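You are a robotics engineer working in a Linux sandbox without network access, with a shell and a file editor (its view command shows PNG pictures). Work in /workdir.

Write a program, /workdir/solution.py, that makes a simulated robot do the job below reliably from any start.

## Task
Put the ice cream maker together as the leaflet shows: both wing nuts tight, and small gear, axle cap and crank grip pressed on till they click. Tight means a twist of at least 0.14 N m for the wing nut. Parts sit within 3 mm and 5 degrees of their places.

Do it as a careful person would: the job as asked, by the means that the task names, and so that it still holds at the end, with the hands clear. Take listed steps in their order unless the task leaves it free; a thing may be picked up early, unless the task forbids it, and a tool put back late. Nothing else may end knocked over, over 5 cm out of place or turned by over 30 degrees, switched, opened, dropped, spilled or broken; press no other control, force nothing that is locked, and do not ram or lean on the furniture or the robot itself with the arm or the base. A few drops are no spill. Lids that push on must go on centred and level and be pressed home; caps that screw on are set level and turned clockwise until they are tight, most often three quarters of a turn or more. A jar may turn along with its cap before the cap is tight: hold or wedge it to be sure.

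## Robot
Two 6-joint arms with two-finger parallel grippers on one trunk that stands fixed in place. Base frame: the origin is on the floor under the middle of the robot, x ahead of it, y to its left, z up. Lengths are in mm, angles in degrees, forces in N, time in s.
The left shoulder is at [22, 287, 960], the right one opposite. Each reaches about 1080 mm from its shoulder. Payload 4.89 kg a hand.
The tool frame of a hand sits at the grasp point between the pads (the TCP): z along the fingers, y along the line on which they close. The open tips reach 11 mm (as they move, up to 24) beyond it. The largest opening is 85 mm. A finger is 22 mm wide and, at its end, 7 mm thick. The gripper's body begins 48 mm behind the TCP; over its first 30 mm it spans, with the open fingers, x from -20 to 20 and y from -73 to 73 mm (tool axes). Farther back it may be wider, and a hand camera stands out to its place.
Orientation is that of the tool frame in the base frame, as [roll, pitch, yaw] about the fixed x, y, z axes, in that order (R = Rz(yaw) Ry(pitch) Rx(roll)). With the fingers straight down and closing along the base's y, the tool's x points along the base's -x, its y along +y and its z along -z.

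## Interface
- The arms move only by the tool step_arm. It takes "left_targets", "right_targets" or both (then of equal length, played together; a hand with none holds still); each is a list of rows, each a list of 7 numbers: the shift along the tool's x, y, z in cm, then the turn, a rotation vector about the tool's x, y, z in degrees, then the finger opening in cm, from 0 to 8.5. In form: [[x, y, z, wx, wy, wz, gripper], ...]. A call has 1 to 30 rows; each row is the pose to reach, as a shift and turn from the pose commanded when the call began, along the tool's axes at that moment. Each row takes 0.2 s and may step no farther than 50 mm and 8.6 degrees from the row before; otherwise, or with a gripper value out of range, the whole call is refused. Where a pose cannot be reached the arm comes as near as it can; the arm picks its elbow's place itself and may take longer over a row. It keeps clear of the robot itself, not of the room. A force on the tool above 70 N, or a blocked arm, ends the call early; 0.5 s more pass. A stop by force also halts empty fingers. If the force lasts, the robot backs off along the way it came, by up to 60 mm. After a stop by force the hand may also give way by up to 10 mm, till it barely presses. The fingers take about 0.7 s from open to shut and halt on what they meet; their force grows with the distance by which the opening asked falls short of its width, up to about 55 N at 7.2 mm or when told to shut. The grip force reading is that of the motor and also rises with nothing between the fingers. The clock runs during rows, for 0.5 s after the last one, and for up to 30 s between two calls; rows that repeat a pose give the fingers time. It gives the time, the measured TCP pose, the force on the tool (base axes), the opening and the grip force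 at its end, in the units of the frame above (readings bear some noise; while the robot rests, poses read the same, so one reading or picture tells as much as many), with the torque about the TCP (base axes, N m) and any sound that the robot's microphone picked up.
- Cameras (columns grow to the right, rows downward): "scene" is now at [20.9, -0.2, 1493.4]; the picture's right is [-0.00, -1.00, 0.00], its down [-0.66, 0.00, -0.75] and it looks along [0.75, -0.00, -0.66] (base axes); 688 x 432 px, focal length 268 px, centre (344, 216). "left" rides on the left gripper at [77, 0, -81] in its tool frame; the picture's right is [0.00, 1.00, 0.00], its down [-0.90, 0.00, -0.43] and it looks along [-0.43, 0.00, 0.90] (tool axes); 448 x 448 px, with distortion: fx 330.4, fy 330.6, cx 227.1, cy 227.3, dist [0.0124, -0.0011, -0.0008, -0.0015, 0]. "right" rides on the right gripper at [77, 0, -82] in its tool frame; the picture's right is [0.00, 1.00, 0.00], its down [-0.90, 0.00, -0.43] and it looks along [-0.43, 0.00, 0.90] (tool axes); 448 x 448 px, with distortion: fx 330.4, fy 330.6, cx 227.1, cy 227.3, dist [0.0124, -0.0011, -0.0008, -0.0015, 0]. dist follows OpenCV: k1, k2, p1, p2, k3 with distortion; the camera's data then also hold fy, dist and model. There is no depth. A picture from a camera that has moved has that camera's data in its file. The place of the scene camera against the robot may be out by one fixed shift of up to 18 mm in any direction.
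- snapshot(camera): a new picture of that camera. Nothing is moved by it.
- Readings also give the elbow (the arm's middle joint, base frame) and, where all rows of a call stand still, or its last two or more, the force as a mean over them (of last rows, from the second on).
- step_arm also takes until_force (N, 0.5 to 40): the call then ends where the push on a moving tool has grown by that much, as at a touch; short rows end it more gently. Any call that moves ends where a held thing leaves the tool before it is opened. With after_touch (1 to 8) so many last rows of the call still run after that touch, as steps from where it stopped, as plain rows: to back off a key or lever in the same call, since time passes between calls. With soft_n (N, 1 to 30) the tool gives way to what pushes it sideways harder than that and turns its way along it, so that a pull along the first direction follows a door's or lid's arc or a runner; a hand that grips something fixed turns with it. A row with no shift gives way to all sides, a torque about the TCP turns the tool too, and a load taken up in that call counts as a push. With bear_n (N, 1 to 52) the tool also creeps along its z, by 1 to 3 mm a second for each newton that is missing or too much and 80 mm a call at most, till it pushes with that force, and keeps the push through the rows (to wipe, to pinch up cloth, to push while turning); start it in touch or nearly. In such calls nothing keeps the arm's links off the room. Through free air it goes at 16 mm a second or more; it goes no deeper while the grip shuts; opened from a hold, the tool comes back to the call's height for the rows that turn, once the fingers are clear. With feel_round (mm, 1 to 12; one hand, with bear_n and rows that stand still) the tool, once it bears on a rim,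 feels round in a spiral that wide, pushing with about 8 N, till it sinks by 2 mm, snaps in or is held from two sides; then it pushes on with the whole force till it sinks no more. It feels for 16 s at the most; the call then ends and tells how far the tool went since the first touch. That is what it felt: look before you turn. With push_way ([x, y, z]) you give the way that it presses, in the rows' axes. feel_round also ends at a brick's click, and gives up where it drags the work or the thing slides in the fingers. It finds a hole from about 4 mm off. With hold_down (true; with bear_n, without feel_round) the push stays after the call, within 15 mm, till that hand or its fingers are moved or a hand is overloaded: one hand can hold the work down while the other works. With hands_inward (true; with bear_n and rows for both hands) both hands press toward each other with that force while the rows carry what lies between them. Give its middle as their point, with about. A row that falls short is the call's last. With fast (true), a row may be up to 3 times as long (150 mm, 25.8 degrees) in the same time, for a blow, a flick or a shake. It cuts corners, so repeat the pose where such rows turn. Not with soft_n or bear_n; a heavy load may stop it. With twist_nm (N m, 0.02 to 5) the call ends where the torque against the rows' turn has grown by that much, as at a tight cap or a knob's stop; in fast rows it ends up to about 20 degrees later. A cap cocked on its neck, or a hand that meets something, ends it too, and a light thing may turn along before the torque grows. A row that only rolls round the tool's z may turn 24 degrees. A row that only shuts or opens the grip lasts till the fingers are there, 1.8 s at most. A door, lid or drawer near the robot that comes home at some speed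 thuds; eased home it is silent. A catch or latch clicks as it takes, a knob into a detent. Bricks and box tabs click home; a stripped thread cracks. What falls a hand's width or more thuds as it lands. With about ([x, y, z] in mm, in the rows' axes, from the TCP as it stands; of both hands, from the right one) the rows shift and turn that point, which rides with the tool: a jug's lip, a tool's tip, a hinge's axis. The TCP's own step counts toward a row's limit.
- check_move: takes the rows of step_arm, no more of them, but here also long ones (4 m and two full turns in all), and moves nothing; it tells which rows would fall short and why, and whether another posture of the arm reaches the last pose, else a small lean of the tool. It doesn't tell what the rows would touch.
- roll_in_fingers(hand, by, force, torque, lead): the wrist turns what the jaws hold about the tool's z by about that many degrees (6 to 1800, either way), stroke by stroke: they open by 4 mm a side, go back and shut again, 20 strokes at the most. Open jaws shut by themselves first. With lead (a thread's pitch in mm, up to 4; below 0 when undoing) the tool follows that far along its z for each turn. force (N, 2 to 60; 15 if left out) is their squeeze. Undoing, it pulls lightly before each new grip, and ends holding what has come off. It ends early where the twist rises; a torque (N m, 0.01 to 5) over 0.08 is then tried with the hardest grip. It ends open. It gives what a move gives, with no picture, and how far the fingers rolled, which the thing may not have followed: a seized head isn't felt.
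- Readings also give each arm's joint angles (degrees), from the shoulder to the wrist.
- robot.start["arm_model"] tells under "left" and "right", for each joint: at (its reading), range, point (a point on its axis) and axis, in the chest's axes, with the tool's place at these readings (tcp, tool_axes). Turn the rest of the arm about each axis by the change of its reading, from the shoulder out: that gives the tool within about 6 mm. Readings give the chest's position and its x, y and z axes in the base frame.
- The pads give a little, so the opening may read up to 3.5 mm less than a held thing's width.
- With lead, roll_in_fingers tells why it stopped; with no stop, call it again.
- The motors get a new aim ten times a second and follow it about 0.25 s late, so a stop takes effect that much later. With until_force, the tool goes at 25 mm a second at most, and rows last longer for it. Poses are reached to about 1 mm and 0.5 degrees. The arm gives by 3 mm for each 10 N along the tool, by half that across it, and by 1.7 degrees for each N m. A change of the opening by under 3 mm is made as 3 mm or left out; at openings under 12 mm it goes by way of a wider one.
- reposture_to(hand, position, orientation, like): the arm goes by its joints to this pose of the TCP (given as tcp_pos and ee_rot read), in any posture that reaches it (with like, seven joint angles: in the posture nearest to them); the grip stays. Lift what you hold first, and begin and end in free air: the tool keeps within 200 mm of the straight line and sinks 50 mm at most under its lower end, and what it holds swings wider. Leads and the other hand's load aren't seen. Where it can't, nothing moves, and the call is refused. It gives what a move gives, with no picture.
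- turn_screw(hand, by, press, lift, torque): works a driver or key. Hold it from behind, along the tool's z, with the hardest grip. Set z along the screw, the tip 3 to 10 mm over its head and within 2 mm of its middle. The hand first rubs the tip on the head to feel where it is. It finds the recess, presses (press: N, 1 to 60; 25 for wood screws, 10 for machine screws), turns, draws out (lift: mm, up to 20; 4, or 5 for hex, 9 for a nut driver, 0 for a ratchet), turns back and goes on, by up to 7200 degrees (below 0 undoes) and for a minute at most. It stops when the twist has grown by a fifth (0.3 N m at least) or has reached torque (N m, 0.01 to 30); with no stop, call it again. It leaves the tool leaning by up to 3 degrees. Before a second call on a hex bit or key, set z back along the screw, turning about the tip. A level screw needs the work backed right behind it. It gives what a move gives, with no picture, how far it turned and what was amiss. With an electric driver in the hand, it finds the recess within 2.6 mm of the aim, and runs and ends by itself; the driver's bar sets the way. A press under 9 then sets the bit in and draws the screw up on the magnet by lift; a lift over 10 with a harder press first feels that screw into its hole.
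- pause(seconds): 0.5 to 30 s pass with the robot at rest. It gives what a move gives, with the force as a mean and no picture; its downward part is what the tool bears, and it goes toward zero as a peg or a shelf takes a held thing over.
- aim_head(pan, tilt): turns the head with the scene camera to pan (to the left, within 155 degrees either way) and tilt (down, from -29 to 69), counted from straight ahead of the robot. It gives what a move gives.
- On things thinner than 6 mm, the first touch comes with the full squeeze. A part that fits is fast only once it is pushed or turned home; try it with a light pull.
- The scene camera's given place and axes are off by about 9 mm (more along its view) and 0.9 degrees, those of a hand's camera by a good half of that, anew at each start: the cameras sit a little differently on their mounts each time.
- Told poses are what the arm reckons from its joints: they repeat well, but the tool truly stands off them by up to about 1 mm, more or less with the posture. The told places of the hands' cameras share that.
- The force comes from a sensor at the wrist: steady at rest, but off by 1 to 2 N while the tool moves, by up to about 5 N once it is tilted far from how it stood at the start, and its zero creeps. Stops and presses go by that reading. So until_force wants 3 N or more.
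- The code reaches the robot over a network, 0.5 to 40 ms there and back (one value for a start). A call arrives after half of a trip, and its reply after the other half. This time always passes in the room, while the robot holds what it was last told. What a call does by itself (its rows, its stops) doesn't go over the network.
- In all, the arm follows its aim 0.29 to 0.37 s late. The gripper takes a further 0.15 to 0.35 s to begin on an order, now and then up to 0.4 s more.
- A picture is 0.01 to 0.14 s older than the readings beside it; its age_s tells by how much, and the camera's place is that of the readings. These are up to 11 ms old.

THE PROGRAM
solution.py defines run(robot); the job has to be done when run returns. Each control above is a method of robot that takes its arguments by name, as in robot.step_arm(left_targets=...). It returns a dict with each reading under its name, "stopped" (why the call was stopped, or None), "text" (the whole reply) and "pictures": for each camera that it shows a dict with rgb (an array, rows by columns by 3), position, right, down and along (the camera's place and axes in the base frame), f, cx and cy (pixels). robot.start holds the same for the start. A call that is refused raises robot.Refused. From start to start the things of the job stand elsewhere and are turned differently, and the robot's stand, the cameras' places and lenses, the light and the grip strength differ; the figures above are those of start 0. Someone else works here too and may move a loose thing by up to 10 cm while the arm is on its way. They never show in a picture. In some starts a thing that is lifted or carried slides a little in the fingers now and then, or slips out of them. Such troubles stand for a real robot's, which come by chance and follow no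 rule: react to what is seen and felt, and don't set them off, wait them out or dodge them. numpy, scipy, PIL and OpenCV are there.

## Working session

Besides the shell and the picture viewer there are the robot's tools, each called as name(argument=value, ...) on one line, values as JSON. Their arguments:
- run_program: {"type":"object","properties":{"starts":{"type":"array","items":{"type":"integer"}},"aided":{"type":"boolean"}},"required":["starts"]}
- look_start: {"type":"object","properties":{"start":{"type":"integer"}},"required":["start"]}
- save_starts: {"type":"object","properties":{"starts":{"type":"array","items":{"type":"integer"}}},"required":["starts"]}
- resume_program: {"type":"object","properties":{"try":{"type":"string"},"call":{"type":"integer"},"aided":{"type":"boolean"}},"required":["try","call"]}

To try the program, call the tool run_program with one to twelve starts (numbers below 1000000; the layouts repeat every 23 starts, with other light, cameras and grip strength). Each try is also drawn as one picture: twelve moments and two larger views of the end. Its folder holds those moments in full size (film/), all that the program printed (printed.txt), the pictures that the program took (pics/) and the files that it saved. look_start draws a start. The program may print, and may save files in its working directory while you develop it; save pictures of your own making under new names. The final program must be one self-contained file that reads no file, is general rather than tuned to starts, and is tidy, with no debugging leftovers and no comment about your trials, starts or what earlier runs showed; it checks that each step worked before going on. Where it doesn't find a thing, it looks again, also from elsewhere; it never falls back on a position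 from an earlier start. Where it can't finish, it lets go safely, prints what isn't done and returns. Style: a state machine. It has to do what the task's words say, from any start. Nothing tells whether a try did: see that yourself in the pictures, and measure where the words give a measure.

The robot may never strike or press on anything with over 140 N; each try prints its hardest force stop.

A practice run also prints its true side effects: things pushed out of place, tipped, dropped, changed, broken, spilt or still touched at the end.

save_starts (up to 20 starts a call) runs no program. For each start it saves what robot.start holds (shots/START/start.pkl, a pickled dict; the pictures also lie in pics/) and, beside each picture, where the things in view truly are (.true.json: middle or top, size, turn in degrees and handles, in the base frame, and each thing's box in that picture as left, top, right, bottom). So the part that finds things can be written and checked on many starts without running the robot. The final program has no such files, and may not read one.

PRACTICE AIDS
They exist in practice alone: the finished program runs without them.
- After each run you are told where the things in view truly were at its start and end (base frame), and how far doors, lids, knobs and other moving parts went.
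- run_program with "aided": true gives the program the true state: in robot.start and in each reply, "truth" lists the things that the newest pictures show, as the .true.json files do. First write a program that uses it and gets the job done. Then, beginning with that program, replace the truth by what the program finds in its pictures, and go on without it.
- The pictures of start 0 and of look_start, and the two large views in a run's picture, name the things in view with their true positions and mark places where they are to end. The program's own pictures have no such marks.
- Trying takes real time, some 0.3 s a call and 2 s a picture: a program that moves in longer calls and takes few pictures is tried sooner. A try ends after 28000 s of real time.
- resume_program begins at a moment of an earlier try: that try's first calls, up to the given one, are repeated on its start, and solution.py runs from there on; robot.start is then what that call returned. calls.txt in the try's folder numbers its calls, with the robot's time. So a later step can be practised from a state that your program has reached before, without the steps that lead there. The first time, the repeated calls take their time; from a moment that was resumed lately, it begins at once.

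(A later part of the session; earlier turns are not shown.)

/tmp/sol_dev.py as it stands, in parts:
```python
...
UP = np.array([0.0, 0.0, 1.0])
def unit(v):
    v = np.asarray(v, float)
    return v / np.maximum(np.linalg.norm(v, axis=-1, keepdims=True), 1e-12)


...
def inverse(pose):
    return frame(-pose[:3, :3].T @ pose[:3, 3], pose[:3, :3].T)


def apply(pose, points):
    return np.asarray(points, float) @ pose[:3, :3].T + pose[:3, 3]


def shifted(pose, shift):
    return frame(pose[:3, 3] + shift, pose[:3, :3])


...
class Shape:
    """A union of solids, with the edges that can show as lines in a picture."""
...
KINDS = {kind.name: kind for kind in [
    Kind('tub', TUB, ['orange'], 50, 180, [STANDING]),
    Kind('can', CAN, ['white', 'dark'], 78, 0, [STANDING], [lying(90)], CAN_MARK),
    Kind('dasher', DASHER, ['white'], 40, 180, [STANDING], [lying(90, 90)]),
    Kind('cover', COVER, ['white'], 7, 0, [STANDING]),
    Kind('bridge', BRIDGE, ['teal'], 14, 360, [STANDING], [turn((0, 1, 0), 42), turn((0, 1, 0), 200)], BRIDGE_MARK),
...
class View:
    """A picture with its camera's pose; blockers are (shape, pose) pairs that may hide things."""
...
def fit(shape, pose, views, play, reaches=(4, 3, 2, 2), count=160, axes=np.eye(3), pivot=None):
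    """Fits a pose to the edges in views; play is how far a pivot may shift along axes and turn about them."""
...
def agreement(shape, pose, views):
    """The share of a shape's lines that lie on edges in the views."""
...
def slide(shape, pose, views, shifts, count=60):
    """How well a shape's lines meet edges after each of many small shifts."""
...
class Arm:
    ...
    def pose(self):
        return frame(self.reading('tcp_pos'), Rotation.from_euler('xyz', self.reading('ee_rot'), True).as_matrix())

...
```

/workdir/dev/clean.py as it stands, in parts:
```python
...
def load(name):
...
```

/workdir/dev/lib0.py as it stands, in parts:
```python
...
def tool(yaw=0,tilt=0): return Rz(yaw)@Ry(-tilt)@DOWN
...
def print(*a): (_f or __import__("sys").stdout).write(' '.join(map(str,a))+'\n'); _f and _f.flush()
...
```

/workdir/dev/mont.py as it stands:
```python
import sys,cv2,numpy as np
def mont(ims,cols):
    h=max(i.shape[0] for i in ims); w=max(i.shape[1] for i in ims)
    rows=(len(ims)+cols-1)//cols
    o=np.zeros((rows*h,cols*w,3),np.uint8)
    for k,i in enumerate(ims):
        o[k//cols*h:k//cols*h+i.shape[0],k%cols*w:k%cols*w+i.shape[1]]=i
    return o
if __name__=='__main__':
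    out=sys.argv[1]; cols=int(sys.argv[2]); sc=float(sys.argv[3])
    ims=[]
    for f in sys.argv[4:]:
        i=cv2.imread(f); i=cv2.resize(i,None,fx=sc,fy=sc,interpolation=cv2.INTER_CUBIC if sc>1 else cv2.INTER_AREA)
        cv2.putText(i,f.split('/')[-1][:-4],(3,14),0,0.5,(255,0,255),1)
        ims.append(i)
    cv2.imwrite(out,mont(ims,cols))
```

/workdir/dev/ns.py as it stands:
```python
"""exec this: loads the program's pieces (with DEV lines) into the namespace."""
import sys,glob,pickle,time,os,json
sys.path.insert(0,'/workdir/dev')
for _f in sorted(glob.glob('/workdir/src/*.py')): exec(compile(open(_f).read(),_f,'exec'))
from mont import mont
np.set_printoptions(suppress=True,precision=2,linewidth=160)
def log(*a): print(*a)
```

```bash
cd /workdir && cat > dev/t_slide.py <<'E'
"""t_slide.py GLOB...: agreement of held parts against a vertical offset from the true height -> /tmp/slide.pkl"""
exec(open('/workdir/dev/ns.py').read())
import re
def shp(v,f): return Shape((v.astype(float),f.astype(int)))
OUT=[]; DS=[15,12,9,6,3,0,-3,-6,-9,-12,-15]
for g in sys.argv[2:]:
  for run in sorted(glob.glob('/workdir/runs/%s'%g)):
    if not os.path.exists(run+'/notes.pkl'): continue
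    N=pickle.load(open(run+'/notes.pkl','rb')); L=open(run+'/log.txt').read().splitlines()
    PIC=dict(zip([int(l.split()[0]) for l in open(run+'/calls.txt') if 'snapshot' in l],sorted([f for f in glob.glob(run+'/pics/*.png') if '/000_' not in f],key=lambda f:int(os.path.basename(f).split('_')[0]))))
    for i,l in enumerate(L[:-1]):
        if l.startswith('held') and L[i+1].startswith('    truth'):
            _,tag,views,items=N[int(l.split('#')[-1])]; pose=items[0][2]
            ts=[(n,np.array(eval(c)),eval(z),float(t)) for n,c,t,z in re.findall(r'([a-z ]+) (\[[^]]*\]) yaw \S+ tilt (\S+) z (\[[^]]*\])',L[i+1][10:]) if 'tub' not in n]
            if not ts: continue
            n,c,z,t=min(ts,key=lambda t:np.linalg.norm(t[1]-pose[:3,3])); name=n.split()[-1]
            if t>4 or abs(pose[2,3]-z[0])>30: continue
            if pose[2,3]-z[0]>3: pose=shifted(pose,UP*(z[0]+.5-pose[2,3]))
            (num,cam,tool,hand),=views; f=PIC[num[0]][:-4]; pic=dict(json.load(open(f+'.json')),rgb=cv2.imread(f+'.png')[...,::-1])
            view=View(pic,cam,tool,[(shp(v,f_),p) for v,f_,p in hand[:1]]); shape=KINDS[name].shape
            jaws,pinch=tool[:3,1],apply(tool,(0,0,18)); across=unit(np.cross(jaws,apply(pose,shape.middle)-view.eye)); away=np.cross(across,jaws)
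            row=[]
            for d in DS:
                old=shifted(pose,UP*d)
                p=fit(shape,old,[view],(0.5,0.3,0.02,0.4,0.6,0.6),count=240,axes=np.c_[across,jaws,away],pivot=apply(inverse(old),pinch))
                row.append(agreement(shape,p,[view]))
            OUT.append((name,run[-12:],l.split('#')[-1],abs(across[2]),row))
pickle.dump(OUT,open(sys.argv[1],'wb'))
E
time (python3 dev/t_slide.py /tmp/s1.pkl '032_*' & python3 dev/t_slide.py /tmp/s2.pkl '038_*' '035_start25[0-3]'; wait); cat > /tmp/a.py <<'E'
import pickle,numpy as np,collections
O=pickle.load(open('/tmp/s1.pkl','rb'))+pickle.load(open('/tmp/s2.pkl','rb')); D=collections.defaultdict(list)
for o in O: D[o[0]].append(o[4])
for n,v in D.items():
    v=np.array(v); rel=v-v[:,5:6]
    print('%-7s n%3d a0 %.2f'%(n,len(v),np.median(v[:,5])),'med',np.median(rel,0).round(2).tolist()); print(' '*19,'max',rel.max(0).round(2).tolist())
E
python3 /tmp/a.py
```

```text
can     n 52 a0 0.40 med [-0.23, -0.21, -0.16, -0.12, -0.05, 0.0, -0.08, -0.1, -0.12, -0.15, -0.19]
                    max [0.02, 0.03, 0.04, 0.05, 0.07, 0.0, 0.02, 0.02, 0.01, 0.04, 0.04]
dasher  n 48 a0 0.31 med [-0.11, -0.09, -0.06, -0.04, -0.01, 0.0, -0.02, -0.05, -0.07, -0.09, -0.1]
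                    max [-0.02, -0.02, -0.01, 0.09, 0.1, 0.0, 0.04, 0.01, -0.02, -0.01, -0.02]
cover   n 24 a0 0.54 med [-0.35, -0.33, -0.3, -0.24, -0.16, 0.0, -0.22, -0.31, -0.32, -0.33, -0.35]
                    max [-0.22, -0.18, -0.15, -0.08, 0.08, 0.0, -0.07, -0.17, -0.22, -0.23, -0.21]
bridge  n 25 a0 0.50 med [-0.39, -0.32, -0.27, -0.28, -0.05, 0.0, -0.07, -0.29, -0.29, -0.32, -0.39]
                    max [-0.05, -0.01, -0.03, 0.03, 0.25, 0.0, 0.2, -0.02, -0.07, -0.06, -0.11]
nut     n 53 a0 0.48 med [-0.31, -0.25, -0.21, -0.2, -0.05, 0.0, -0.05, -0.19, -0.21, -0.26, -0.3]
                    max [0.05, 0.02, -0.01, -0.03, 0.03, 0.0, 0.02, -0.03, -0.01, -0.06, -0.07]
bush    n 23 a0 0.48 med [-0.35, -0.27, -0.26, -0.32, -0.09, 0.0, 0.02, -0.28, -0.26, -0.28, -0.35]
                    max [-0.19, -0.14, -0.17, -0.09, -0.01, 0.0, 0.1, 0.14, -0.06, -0.08, -0.23]
spacer  n 21 a0 0.52 med [-0.28, -0.25, -0.22, -0.16, -0.04, 0.0, 0.02, -0.12, -0.15, -0.2, -0.24]
                    max [-0.19, -0.14, -0.12, -0.06, 0.04, 0.0, 0.11, -0.05, -0.07, -0.06, -0.1]
gear    n 21 a0 0.62 med [-0.49, -0.46, -0.45, -0.41, -0.09, 0.0, -0.12, -0.37, -0.43, -0.45, -0.52]
                    max [-0.3, -0.33, -0.33, -0.19, 0.03, 0.0, -0.06, -0.2, -0.25, -0.25, -0.32]
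wheel   n 22 a0 0.50 med [-0.4, -0.37, -0.34, -0.35, -0.14, 0.0, -0.15, -0.34, -0.3, -0.35, -0.39]
                    max [-0.12, -0.14, -0.09, 0.04, 0.12, 0.0, -0.04, -0.06, -0.09, -0.15, -0.16]
cap     n 23 a0 0.58 med [-0.36, -0.37, -0.37, -0.24, 0.03, 0.0, -0.13, -0.18, -0.26, -0.23, -0.25]
                    max [-0.2, -0.18, -0.1, -0.01, 0.15, 0.0, -0.02, -0.02, -0.1, -0.08, -0.06]
grip    n 22 a0 0.40 med [-0.24, -0.19, -0.14, -0.06, -0.0, 0.0, -0.01, -0.03, -0.06, -0.12, -0.14]
                    max [-0.02, -0.0, -0.02, 0.07, 0.16, 0.0, 0.09, 0.1, 0.05, 0.0, -0.0]
real	0m19.191s
user	0m36.325s
sys	0m0.255s
```

```bash
cd /workdir && ls src dev | head -100 && wc -l src/* && cat src/90_assembly.py
```

```text
dev:
98_stress.py
ba.py
base0.py
build.py
c.sh
clean.py
collect.py
data.py
drops.py
dry.py
ed.py
ends.py
exp.py
g1.py
g2.py
g3.py
geo.py
head.py
keep
lg.sh
lib0.py
m.png
m1.png
m2.png
mock.py
mont.py
notes.py
ns.py
pics.py
replay.py
resurvey.py
screws.py
show.py
slides.py
stats.py
t_board.py
t_drop.py
t_find.py
t_head.py
t_leaf.py
t_nut.py
t_plan.py
t_slide.py
t_surveys.py
t_why.py
tl.sh
truth.py
x0.py
x1.py
x2.py

src:
00_head.py
05_dev.py
10_geometry.py
20_shapes.py
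25_parts.py
30_vision.py
40_finding.py
55_arms.py
60_space.py
70_planning.py
80_handling.py
90_assembly.py
99_dev.py
    16 src/00_head.py
     7 src/05_dev.py
   150 src/10_geometry.py
    83 src/20_shapes.py
    61 src/25_parts.py
   228 src/30_vision.py
   386 src/40_finding.py
   197 src/55_arms.py
    90 src/60_space.py
   189 src/70_planning.py
   107 src/80_handling.py
   550 src/90_assembly.py
    15 src/99_dev.py
  2079 total
# ---------------------------------------------------------------- the state machine

MOST_SETBACKS = 12  # for each step
TIGHT, FORK_SHUT, FORK_OPEN = 0.24, 17.0, 44.0
MOST_PECKS, MOST_STOPS = 13, 5
BRIDGE_TWISTS = [0, 0.8, -0.8]
MESH_TWISTS = [0, *[side * 1.1 * k for k in range(1, 7) for side in (1, -1)]]


def likeliest(spots, misses):
    """Which of some spots about a hole's supposed middle is likeliest to be over it, after the misses."""
    holes = lattice((4, 4, 0), 0.25)

    def chances(points):
        return 0.9 / (1 + np.linalg.norm(np.reshape(points, (-1, 1, 3))[..., :2] - holes[:, :2], axis=2) ** 6)

    return np.argmax(chances(spots) @ ((1 + dot(holes, holes)) ** -2 * np.prod(1 - chances(misses), axis=0)))


class Assembly:
    """Each state is a method that returns the next one; trouble of any kind leads to recover."""

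    def __init__(self, robot):
        self.robot, self.crew = robot, Crew(robot)
        self.link, self.scene = self.crew.link, None
        self.step, self.thing, self.hop, self.arm = None, None, None, None
        self.sureness, self.spin, self.helper, self.onward = 0.0, 0.0, None, None
        self.setbacks, self.hops, self.surveys, self.misses = Counter(), Counter(), 0, 0

    def run(self):
        state = self.find_table
        while state:
            log('==', state.__name__, self.step and self.step.title, 'call', CALLS[0], 'time', self.link.readings['time'])  #DEV
            try:
                state = state()
            except Exception as trouble:
                log('!! TROUBLE', repr(trouble), '' if isinstance(trouble, Trouble) else __import__('traceback').format_exc())  #DEV
                print(f'Setback ({self.title()}): {trouble}')
                self.setbacks[self.title()] += 1
                self.onward, spare = getattr(trouble, 'onward', None), self.tries_left() + 3
                state = self.recover if spare > 0 else self.give_up if spare == 0 else self.report

    def title(self):
        return self.step.title if self.step else 'survey'

    def tries_left(self):
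        return MOST_SETBACKS - self.setbacks[self.title()]

    # ---- finding

    def find_table(self):
        """Finds the board roughly with the head's camera."""
        picture = self.robot.start['pictures']['scene']
        for pan in (0, 25, -25, None):
            middle, share = spot_board(View(picture, told_pose(picture)))
            if share > 0.45:
                self.scene = self.crew.scene = Scene(frame(middle))
                return self.survey
            if pan is not None:
                self.robot.aim_head(pan=pan, tilt=42)
                picture = self.link.snapshot('scene')
        return self.report

    def overview(self):
        """Pictures of the whole board; the first ones also serve to calibrate the hands' cameras."""
        views = []
        for arm in self.crew.arms:
            self.arm = arm
            some = self.crew.survey(arm, (0, 25, -25)[self.surveys % 3])
            if not self.surveys:
                arm.correction = calibrate(some)
                for view in some:
                    view.pose = told_pose(view.picture) @ arm.correction
            views += some
        self.surveys += 1
        self.scene.refit_board(views)
        return views

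    def least_merit(self):
        """A doubtful find of a lost part counts only once a whole search has shown nothing better."""
        return SURE if self.thing and not self.misses else FOUND

    def survey(self):
        """Looks everywhere for the things that are missing."""
        views, scene = self.overview(), self.scene
        scene.search(views, scene.board[:3, 3], (300, 480), self.least_merit())
        if scene.tub.pose is None or self.step and self.wanted().pose is None:
            self.misses += 1
            raise Trouble('something is missing')
        scene.tub.pose = frame(scene.tub.pose[:3, 3], turn(UP, wrap(heading(scene.tub.pose[:3, 0]), 180)))
        return self.choose

    def get_bearings(self):
        """Finds the board and the machine anew, as a thing may be gone because all was pushed aside."""
        self.scene.refit_machine(self.overview())
        return self.choose

    def undone(self):
        done = [thing.step for thing in self.scene.things if thing.done] if self.scene else []
        return [step for step in STEPS if step not in done]

    def wanted(self):
        """The part for the step; of two, one in place comes first, then one begun with, then one that is found."""
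        things = [t for t in self.scene.things if t.kind.name == self.step.name and t.step in (None, self.step)]
        return min(things, key=lambda t: (t.step is None, t is not self.thing, t.pose is None))

    def choose(self):
        """Takes up the first step of the leaflet that is not done."""
        if self.scene.tub.pose is None:
            return self.survey
        if not self.undone():
            return self.withdraw
        self.step = self.undone()[0]
        self.thing = self.wanted()
        if self.thing.step:
            return self.check
        return self.seek if self.thing.pose is None else self.look

    def seek(self):
        """Looks for a lost part around its last place, from other sides each time, and then everywhere."""
        if self.thing.last_seen is not None:
            spot = np.append(self.thing.last_seen[:2], BOARD_TOP)
            views = self.crew.views_of(spot, 120, 3, best_lean=(22, 46, 10)[self.misses % 3])
            self.scene.search(views, spot, (150, 150), self.least_merit())
        return self.survey if self.wanted().pose is None else self.choose

    def look(self):
        """Finds the part's pose anew from close by."""
        thing = self.thing
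        views = self.crew.views_of(thing.middle, thing.shape.radius, 2 + (len(thing.kind.rests) > 1), thing)
        self.scene.prepare(views, thing)
        fits = [one for ground in self.scene.grounds(thing) for one in (
            match(thing.kind, thing.middle, views, ground), settle_on(thing.kind, thing.pose, views, ground))]
        score, pose = max(fits, key=first)
        log('look', score, show(pose)); note('look', views, [(thing.shape, pose)]); truth(thing)  #DEV
        self.sureness = agreement(thing.shape, pose, views)
        if score < FOUND or self.sureness < (GLIMPSED if self.step.name in FAINT else SEEN):
            self.scene.doubt(thing)
            raise Trouble('the part is not where it was', self.get_bearings)
        if self.step.name == 'can' and tilt_of(pose) > 60 and mouth_signs(pose, views) < 0:
            pose = turned_over(thing.shape, pose)
            log('turned over', mouth_signs(pose, views))  #DEV
        thing.pose, thing.last_seen, self.misses = pose, None, 0
        return self.plan

    # ---- taking and leaving

    def rest(self):
        """How high the part's foot rests in the machine before it is fastened."""
        return self.step.seat[2] + self.step.proud

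    def seat(self):
        """Where the part's foot belongs; the place of the crank grip turns with the wheel."""
        pose = self.scene.tub.pose @ frame(self.step.seat)
        if self.step.name == 'grip':
            pose[:2, 3] = apply(self.scene.built('wheel').pose, (PIN_X, 0, 10))[:2]
        return pose

    def goals(self):
        """The poses in which the part may rest there."""
        return np.array([self.seat() @ frame(UP * self.step.proud, turn(UP, spin)) for spin in self.spins()])

    def spins(self):
        return range(0, 360, self.step.name != 'nut' and self.thing.kind.period or 15)

    def headroom(self):
        """How high over that rest the part is brought: just over its first gate, but clear of the studs."""
        return max(HOVER, self.step.gates[0][1] + 8) - self.rest()

    def plan(self):
        self.hop = plan_hop(self.crew.space(self.thing), self.crew.arms, self.thing, self.goals(), self.headroom() + 15)
        self.hops[self.step.title] += 1
        log('plan', describe(self.thing), self.hop.price, self.hop.arm.name, 'w', self.hop.width, 'lean', tilt_of(self.hop.start @ self.hop.grasp @ frame(rotation=UPSIDE_DOWN)), 'to', self.hop.landing and show(self.hop.landing[0]))  #DEV
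        if not np.isfinite(self.hop.price) or self.hops[self.step.title] > 2 * MOST_SETBACKS:
            self.scene.doubt(self.thing)
            raise Trouble('no grasp suits the part')
        self.arm, self.thing.pose = self.hop.arm, self.hop.start
        return self.pick

    def pick(self):
        arm, thing, hop = self.arm, self.thing, self.hop
        self.crew.travel(arm, backed(thing.pose @ hop.grasp, READY), hop.width + SPARE)
        view = arm.photograph()
        self.scene.prepare([view], thing)
        score, pose = track(thing.shape, thing.pose, [view], (2, 2, 0.15, 0.7, 0.7, 2), lattice((8, 8, 0), 1))
        log('ready', score, 'of', self.sureness, show(inverse(thing.pose) @ pose)); note('ready', [view], [(thing.shape, pose)]); truth(thing)  #DEV
        if score < 0.5 * self.sureness:
            raise Trouble('the part has moved')
        thing.pose, tool = pose, pose @ hop.grasp
        thing.failed_grasps.append(tool)
        if max(gap(arm.aim, backed(tool, READY))) > 2:
            arm.move(backed(tool, READY))
        if arm.creep(tool, 5, 4.5) > 3:
            raise Trouble('the fingers met something')
        if not self.link.readings['stopped']:
            arm.settle(tool)
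        arm.grip(0)
        held = inverse(arm.pose) @ thing.pose
        jaws = held @ hop.grasp
        held = shifted(turned(held, swing(jaws[:3, 1], (0, 1, 0)), jaws[:3, 3]), (0, -jaws[1, 3], 0))
        thing.pose, thing.held, self.link.sounds = None, held, []
        self.make_sure_of_load()
        if arm.shift(UP * 14, 5, until_force=15):
            raise Trouble('the part is caught')
        self.make_sure_of_load()
        return self.set_down if hop.landing else self.line_up

    def holding(self):
        return 0.4 * self.hop.width < self.arm.width < self.hop.width + 6

    def make_sure_of_load(self):
        if not self.holding():
            raise Trouble('the part is not in the hand')

    def let_go(self):
        """Opens the hand and draws it back; the part stays where it is."""
        arm, thing = self.arm, self.thing
        thing.pose, thing.held = arm.pose @ thing.held, None
        arm.grip(max(self.hop.width, arm.width) + SPARE)
        arm.move(arm.in_reach(backed(arm.aim, READY)), 15)

    def set_down(self):
        """Leaves the part on the mat, where a better grasp can be had."""
        arm, thing, space = self.arm, self.thing, self.crew.space()
        start, landing = self.hop.start, self.hop.landing
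        ways = [landing] if landing else [(start, start), *landings(space, thing.kind, start[:3, :3])]
        tools = np.array([alike(way[0], thing.kind.period) @ inverse(thing.held) for way in ways])
        prices = tool_prices(space, [arm], tools.reshape(-1, 4, 4), self.hop.width, 'leave')[0]
        prices += [(way[0][2, 3] - BOARD_TOP) / 10 for way in ways for _ in tools[0]]
        way, spin = np.unravel_index(np.argmin(prices), tools.shape[:2])
        tool = tools[way, spin]
        self.crew.travel(arm, shifted(tool, UP * 22))
        self.make_sure_of_load()
        arm.creep(shifted(tool, UP * -3), 2.5, 4)
        log('set down', show(arm.pose @ thing.held))  #DEV
        self.let_go()
        thing.pose = ways[way][1]
        return self.choose if self.tries_left() > 0 else self.withdraw

    # ---- building in

    def sight(self, base):
        """Refits the part in the hand, the machine and the part of it that comes next from a new picture."""
        self.make_sure_of_load()
        view = self.arm.photograph()
        if self.scene.refit_held(self.thing, view) < GLIMPSED and self.step.name not in FAINT:
            raise Trouble('the part sits badly in the hand')
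        self.scene.refit_machine([view])
        if base is not self.scene.tub:
            self.scene.refit_part(base, [view])

    def line_up(self):
        """Holds the part over its place, turned as suits the arm best."""
        for again in range(3):
            tools = self.goals() @ inverse(self.thing.held)
            prices = tool_prices(self.crew.space(), [self.arm], tools, self.hop.width, 'build', self.headroom())[0]
            prices += [gap(tool, self.arm.pose)[1] / (30 if again else 300) for tool in tools]
            if not np.isfinite(prices.min()):
                raise Trouble('this grasp does not suit the machine')
            self.spin, hover = self.spins()[np.argmin(prices)], shifted(tools[np.argmin(prices)], UP * self.headroom())
            if again and max(gap(self.arm.pose, hover)) < 5:
                break
            self.crew.travel(self.arm, hover)
            self.sight(self.scene.built(self.step.gates[0][0]))
        return self.insert

    def foot(self):
        """The height of the foot of the part in the hand over the tub's."""
        return (self.arm.pose @ self.thing.held - self.scene.tub.pose)[2, 3]

    def centred(self, base, height, twist=0):
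        """The pose of the part with its foot at a height, centred on a part of the machine."""
        tub, spin = self.scene.tub.pose, self.spin + twist
        if self.step.name == 'wheel':
            spin -= wrap(heading(self.scene.built('gear').pose[:3, 0]) - heading(tub[:3, 0]), 36) * 10 / 28
        if base.kind.name == 'gear':
            spot = (self.arm.pose @ self.thing.held)[:3, 3]
        else:
            spot = apply(base.pose, np.subtract((*self.step.seat[:2], height), base.step.seat if base.step else 0))
        return frame((*spot[:2], tub[2, 3] + height), tub[:3, :3] @ turn(UP, spin))

    def pass_gate(self, base, height, floor):
        """Lowers the part through a gate; where it lands on a rim, it tries the spots around."""
        arm, thing, misses, meshing = self.arm, self.thing, [], base.kind.name == 'gear'
        through, bottom = height - min(4.5, 0.55 * (height - floor)), floor - 4 * (floor < self.rest() + 1)
        twists = MESH_TWISTS if meshing else BRIDGE_TWISTS if self.step.name == 'bridge' else [0]
        if self.foot() > height + 14:
            if arm.creep(self.centred(base, height + 7) @ inverse(thing.held), 5, 5) > 4:
                raise Trouble('the part met something on its way down')
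            self.sight(base)
        for attempt, twist in zip(range(MOST_PECKS), itertools.cycle(twists)):
            if self.foot() < through:
                return
            if attempt in (2, 6) and not meshing:
                arm.shift(UP * 4, 4)
                self.sight(base)
            goal = self.centred(base, max(self.foot(), height + 2.5), twist)
            if gap(goal, arm.pose @ thing.held)[1] > (1 if len(twists) == 1 else 0.45):
                arm.move(goal @ inverse(thing.held))
            off = (arm.pose @ thing.held - goal)[:3, 3]
            steps = lattice((3, 3, 0), 1) * (not meshing) - off.round() * (1, 1, 0)
            tried = [(tool @ thing.held - goal)[:3, 3] for tool, other in misses if other == twist]
            arm.peck(steps[likeliest(off + steps, tried)], max(-off[2].round(), 0), self.foot() - bottom, 4)
            log('peck', attempt, 'off', (arm.pose @ thing.held - goal)[:2, 3], 'foot', self.foot(), 'gate', height)  #DEV
            self.make_sure_of_load()
            misses.append((arm.pose, twist))
            if self.foot() > through and not meshing:
                arm.shift(UP * (through - 2 - self.foot()), 1.5, until_force=10)
                log('  push', (arm.pose @ thing.held - goal)[:2, 3], 'foot', self.foot())  #DEV
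        if self.foot() > through:
            raise Trouble('the part finds no way in')

    def insert(self):
        gates, rest = self.step.gates, self.rest()
        for (name, height), floor in zip(gates, [height + 6 for _, height in gates[1:]] + [rest]):
            self.pass_gate(self.scene.built(name), height, floor)
        if self.foot() > rest + 1.5 or not self.link.readings['stopped']:
            self.arm.shift(UP * (rest - 8 - self.foot()), 2, until_force=6)
        log('seated', self.foot(), 'of', rest)  #DEV
        self.make_sure_of_load()
        self.let_go()
        self.note_in_place(self.thing.pose)
        return self.check

    def note_in_place(self, pose):
        self.thing.pose = upright(frame((*pose[:2, 3], self.scene.tub.pose[2, 3] + self.rest()), pose[:3, :3]))
        self.thing.step, self.thing.last_seen, self.thing.failed_grasps = self.step, None, []

    # ---- fastening

    def steady(self):
        """Has the hand that is farther from the nut hold the bridge's other end, lest the tub turn along."""
        side, pose = -np.sign(self.step.seat[1]), self.scene.built('bridge').pose
        helper = self.arm = self.crew.arms[int(side < 0)]
        tools = pose @ frame(rotation=turn(UP, 90 - 90 * side)) @ BRIDGE_END.poses
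        prices = tool_prices(self.crew.space(), [helper], tools, BRIDGE_END.width + 8, 'take')[0] + BRIDGE_END.prices
        if not np.isfinite(prices.min()):
            raise Trouble('no hand gets there')
        tool = tools[np.argmin(prices)]
        log('steady', helper.name, 'price', prices.min(), show(inverse(self.scene.tub.pose) @ tool))  #DEV
        self.crew.travel(helper, backed(tool, READY), BRIDGE_END.width + SPARE)
        self.helper = helper
        if helper.creep(tool, 5, 4.5) > 3:
            raise Trouble('the fingers met something')
        helper.settle(tool)
        helper.grip(BRIDGE_END.width - 5)
        if helper.width < BRIDGE_END.width - 4:
            raise Trouble('the bridge is not in the hand')
        helper.grip(helper.width - 0.5)
        self.arm = self.crew.other(helper)
        return self.screw

    def release_bridge(self):
        helper, self.helper = self.helper, None
        if helper:
            helper.grip(BRIDGE_END.width + SPARE)
            helper.move(helper.in_reach(backed(helper.aim, READY)), 15)

    def fork_point(self):
        return apply(self.scene.built('bridge').pose, (*self.step.seat[:2], 15))

    def screw(self):
        """Turns the nut down by half turns: with the fingers as a loose fork about its wings, at last in a grip."""
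        arm, nut = self.arm, self.thing
        forks = np.array([backed(frame(rotation=tool_axes(heading(self.fork_point() - arm.base), lean)), 22)
                          for lean in range(17)])
        fork = forks[np.argmin(np.minimum(arm.strain(frame(self.fork_point()) @ forks), 99) + 80 * forks[:, 2, 2])]
        start = (heading(nut.pose[:3, 0] @ fork[:3, :3]) + 125) % 180 - 125

        def over_wings(height):
            return arm.in_reach(frame(self.fork_point() + UP * height) @ fork @ frame(rotation=turn(UP, start)))

        def rolled():
            return heading(arm.pose[:3, 0] @ fork[:3, :3])

        self.crew.go(arm, over_wings(35), FORK_OPEN)
        view = arm.photograph()
        self.scene.refit_machine([view])
        self.scene.refit_part(self.scene.built('bridge'), [view])
        arm.move(over_wings(22), rest=0)
        if arm.creep(over_wings(0), 4, 5) > 3:
            raise Trouble('the fingers met something')
        arm.settle(over_wings(0))
        loose_strokes, twist, stops = min(2 * (nut.pose[2, 3] - self.seat()[2, 3]) - 3, 10), 0, 0
        log('screw lean', tilt_of(fork @ frame(rotation=UPSIDE_DOWN)), 'loose', loose_strokes)  #DEV
        for stroke in range(17):
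            slack = arm.reading('ft_torque')[2]
            arm.opening, pace, end = (FORK_SHUT, 23.9, 95) if stroke < loose_strokes else (0, 9.5, 85)
            while rolled() < end - 5 and not twist and stops < 8 * MOST_STOPS:
                if not arm.roll(end - rolled(), pace, twist_nm=0.1):
                    break
                twist, stops = self.tighten(slack), stops + 1
            log('stroke', stroke, 'angle', rolled(), 'twist', twist)  #DEV
            arm.opening = FORK_OPEN
            if twist:
                break
            arm.roll(-95 - end, 23.9)
        nut.fast = twist > TIGHT and stops <= MOST_STOPS
        print(f'The {self.step.title} has borne {twist:.2f} N m.')
        arm.grip(FORK_OPEN)
        arm.shift(UP * 35, 15)
        self.release_bridge()
        if not nut.fast:
            raise Trouble('the nut ran stiffly, so its twist tells nothing' if twist else 'the nut is not tight')
        return self.check

    def tighten(self, slack):
        """Turns on in small steps and gives the twist that the nut has borne, or 0 if it still runs freely."""
        self.arm.opening = 0
        for step in range(13):
            self.arm.roll(3.5, 4)
            twist = self.arm.reading('ft_torque')[2] - slack
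            if twist > TIGHT:
                return twist
            if step > 5 and twist < 0.085:
                break
        return 0

    def press(self):
        """Presses on the part's top with the edge of the fingers, harder and harder, till it clicks."""
        thing, opening = self.thing, 14.0 * (self.step.name == 'gear')
        top = apply(thing.pose, (0, 0, thing.shape.vertices[:, 2].max()))
        edges = [frame(-axes @ (9.5 * np.sign(lean), 0, fingertip(opening)), axes)
                 for lean in range(-52, 53, 8) if abs(lean) > 8 for axes in [tool_axes(way, lean) for way in ROUND]]
        tools = frame(top + UP * 2) @ np.array(edges)
        prices = tool_prices(self.crew.space(thing), self.crew.arms, tools, opening - SPARE, 'take')
        prices += [[gap(tool, arm.pose)[1] / 200 + (arm is not self.arm) for tool in tools] for arm in self.crew.arms]
        if not np.isfinite(prices.min()):
            raise Trouble('no hand gets there')
        hand, best = np.unravel_index(np.argmin(prices), prices.shape)
        touch, arm = shifted(edges[best], top), self.crew.arms[hand]
        self.arm = arm
        self.crew.travel(arm, shifted(touch, UP * 30), opening)
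        arm.move(shifted(touch, UP * 8))
        slack = arm.reading('wrist_force')
        arm.move(shifted(touch, UP * -4), 1.5, until_force=3.5)
        for force in np.linspace(0, self.step.press, 11)[1:]:
            if self.link.heard('snap') or (touch - arm.pose)[2, 3] > self.step.proud + 5:
                break
            arm.bear(self.thrust() * force - (arm.reading('wrist_force') - slack))
        arm.shift(UP * 50, 15)
        if self.link.heard('snap'):
            return self.check
        if self.step.name == 'gear' and thing.fallen:
            thing.pose, thing.step = turned_over(thing.shape, thing.pose), None
            raise Trouble('the gear did not click; it looks alike from both sides and may be upside down', self.plan)
        raise Trouble('the part did not click')

    def thrust(self):
        """The way a pressed part pushes back; the grip is pressed toward the axle lest it lever the cap off."""
        if self.step.name != 'grip':
            return UP
        return UP + 0.35 * self.scene.built('wheel').pose[:3, 0]

    # ---- checking

    def heed_sounds(self):
        """A click tells that the part is fast, and a pop that the axle cap is no longer."""
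        if self.step.press and self.link.heard('snap'):
            self.thing.fast = True
        if self.link.heard('pop') and self.step.name == 'grip':
            cap = self.scene.built('cap')
            cap.fast = cap.done = False
        self.link.sounds = []

    def find_in_machine(self, views):
        """The agreement and the pose of the part at its seat, where it may also sit high or cocked."""
        shape, seat = self.thing.shape, frame(self.seat()[:3, 3], upright(self.thing.pose)[:3, :3])
        turns = set(np.linspace(-0.5, 0.5, 13)[1:] * (self.thing.kind.period % 360))
        self.scene.prepare(views, self.thing)
        score, pose = track(shape, seat, views, (1, 1, 0.5, 1, 1, 3), lattice((3, 3, 6), 1) + UP * 6,
                            spun(seat, UP, turns, seat[:3, 3]))
        if score < 0.4 and not self.thing.fast:
            angles = np.arange(1, 4) * min(15, 300 / shape.radius)
            cocked = [one for axis in circle(1, 8) for one in spun(seat, (*axis, 0), angles, apply(seat, shape.middle))]
            score, pose = track(shape, pose, views, (1, 1, 1, 1, 1, 3), lattice((6, 6, 6), 1.5) + UP * 6, cocked,
                                (0.1, 0.1))
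        return score, pose

    def check(self):
        """Looks whether the part sits where it should, and has it fastened if it is not fast yet."""
        thing, step = self.thing, self.step
        self.heed_sounds()
        views = self.crew.views_of(thing.middle, thing.shape.radius, 2, thing, arm=self.arm, best_lean=46)
        if not self.scene.refit_machine(views):
            raise Trouble('the machine is not where it was', self.get_bearings)
        score, pose = self.find_in_machine(views)
        off = (pose - self.seat())[:3, 3]
        log('check', score, 'off', off, 'tilt', tilt_of(pose), 'yaw', heading(pose[:3, 0])); note('check', views, [(thing.shape, pose)]); truth(thing)  #DEV
        if score > SEEN:
            thing.pose = pose
        if thing.fast and step.name == 'nut' and score > SEEN and off[2] > 4:
            thing.fast = False
            raise Trouble('the nut sticks above its seat')
        if thing.fast:
            thing.done = True
            return self.choose
        if score < SEEN:
            thing.lose(self.seat()[:3, 3])
            raise Trouble('the part is not in the machine')
        if np.hypot(*off[:2]) > 3 or off[2] > step.proud + 2.5 or tilt_of(pose) > 5:
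            thing.step, self.sureness = None, score
            raise Trouble('the part is out of place', self.plan)
        if step.name == 'bridge':
            thing.pose = self.scene.tub.pose @ BRIDGE_SEAT
        thing.done = not step.proud
        return self.choose if thing.done else self.press if step.press else self.steady

    # ---- trouble and the end

    def recover(self):
        """Gets the hand clear, with its part set down safely, and starts the step again."""
        arm, thing, onward = self.arm, self.thing, self.onward or self.choose
        self.release_bridge()
        if thing and thing.held is not None:
            if self.holding():
                self.hop = self.hop._replace(landing=None)
                if not arm.shift(UP * 35, 5, until_force=15):
                    return self.set_down
                self.let_go()
            else:
                pose = arm.pose @ thing.held
                thing.lose(apply(pose, thing.shape.middle))
                if np.hypot(*(pose - self.goals()[0])[:2, 3]) < 12:
                    self.note_in_place(pose)
                    onward = self.check
                arm.grip(max(self.hop.width, arm.width) + SPARE)
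        if arm and arm.pose[2, 3] < BOARD_TOP + 220:
            arm.move(arm.in_reach(backed(arm.pose, 40)), 10, until_force=15)
        return onward if self.tries_left() > 0 else self.withdraw

    def give_up(self):
        """When even recovering fails: lowers what the hand holds till it rests on something, and lets go."""
        if self.thing and self.thing.held is not None:
            self.arm.shift(UP * (BOARD_TOP - self.arm.pose[2, 3]), 5, until_force=5)
            self.let_go()
        return self.withdraw

    def withdraw(self):
        self.crew.park(*self.crew.arms)
        return self.report

    def report(self):
        undone = ', '.join(step.title for step in self.undone())
        print(f'Not done: {undone}.' if undone else 'The ice cream maker is put together.')
        return None


def run(robot):
    Assembly(robot).run()
```

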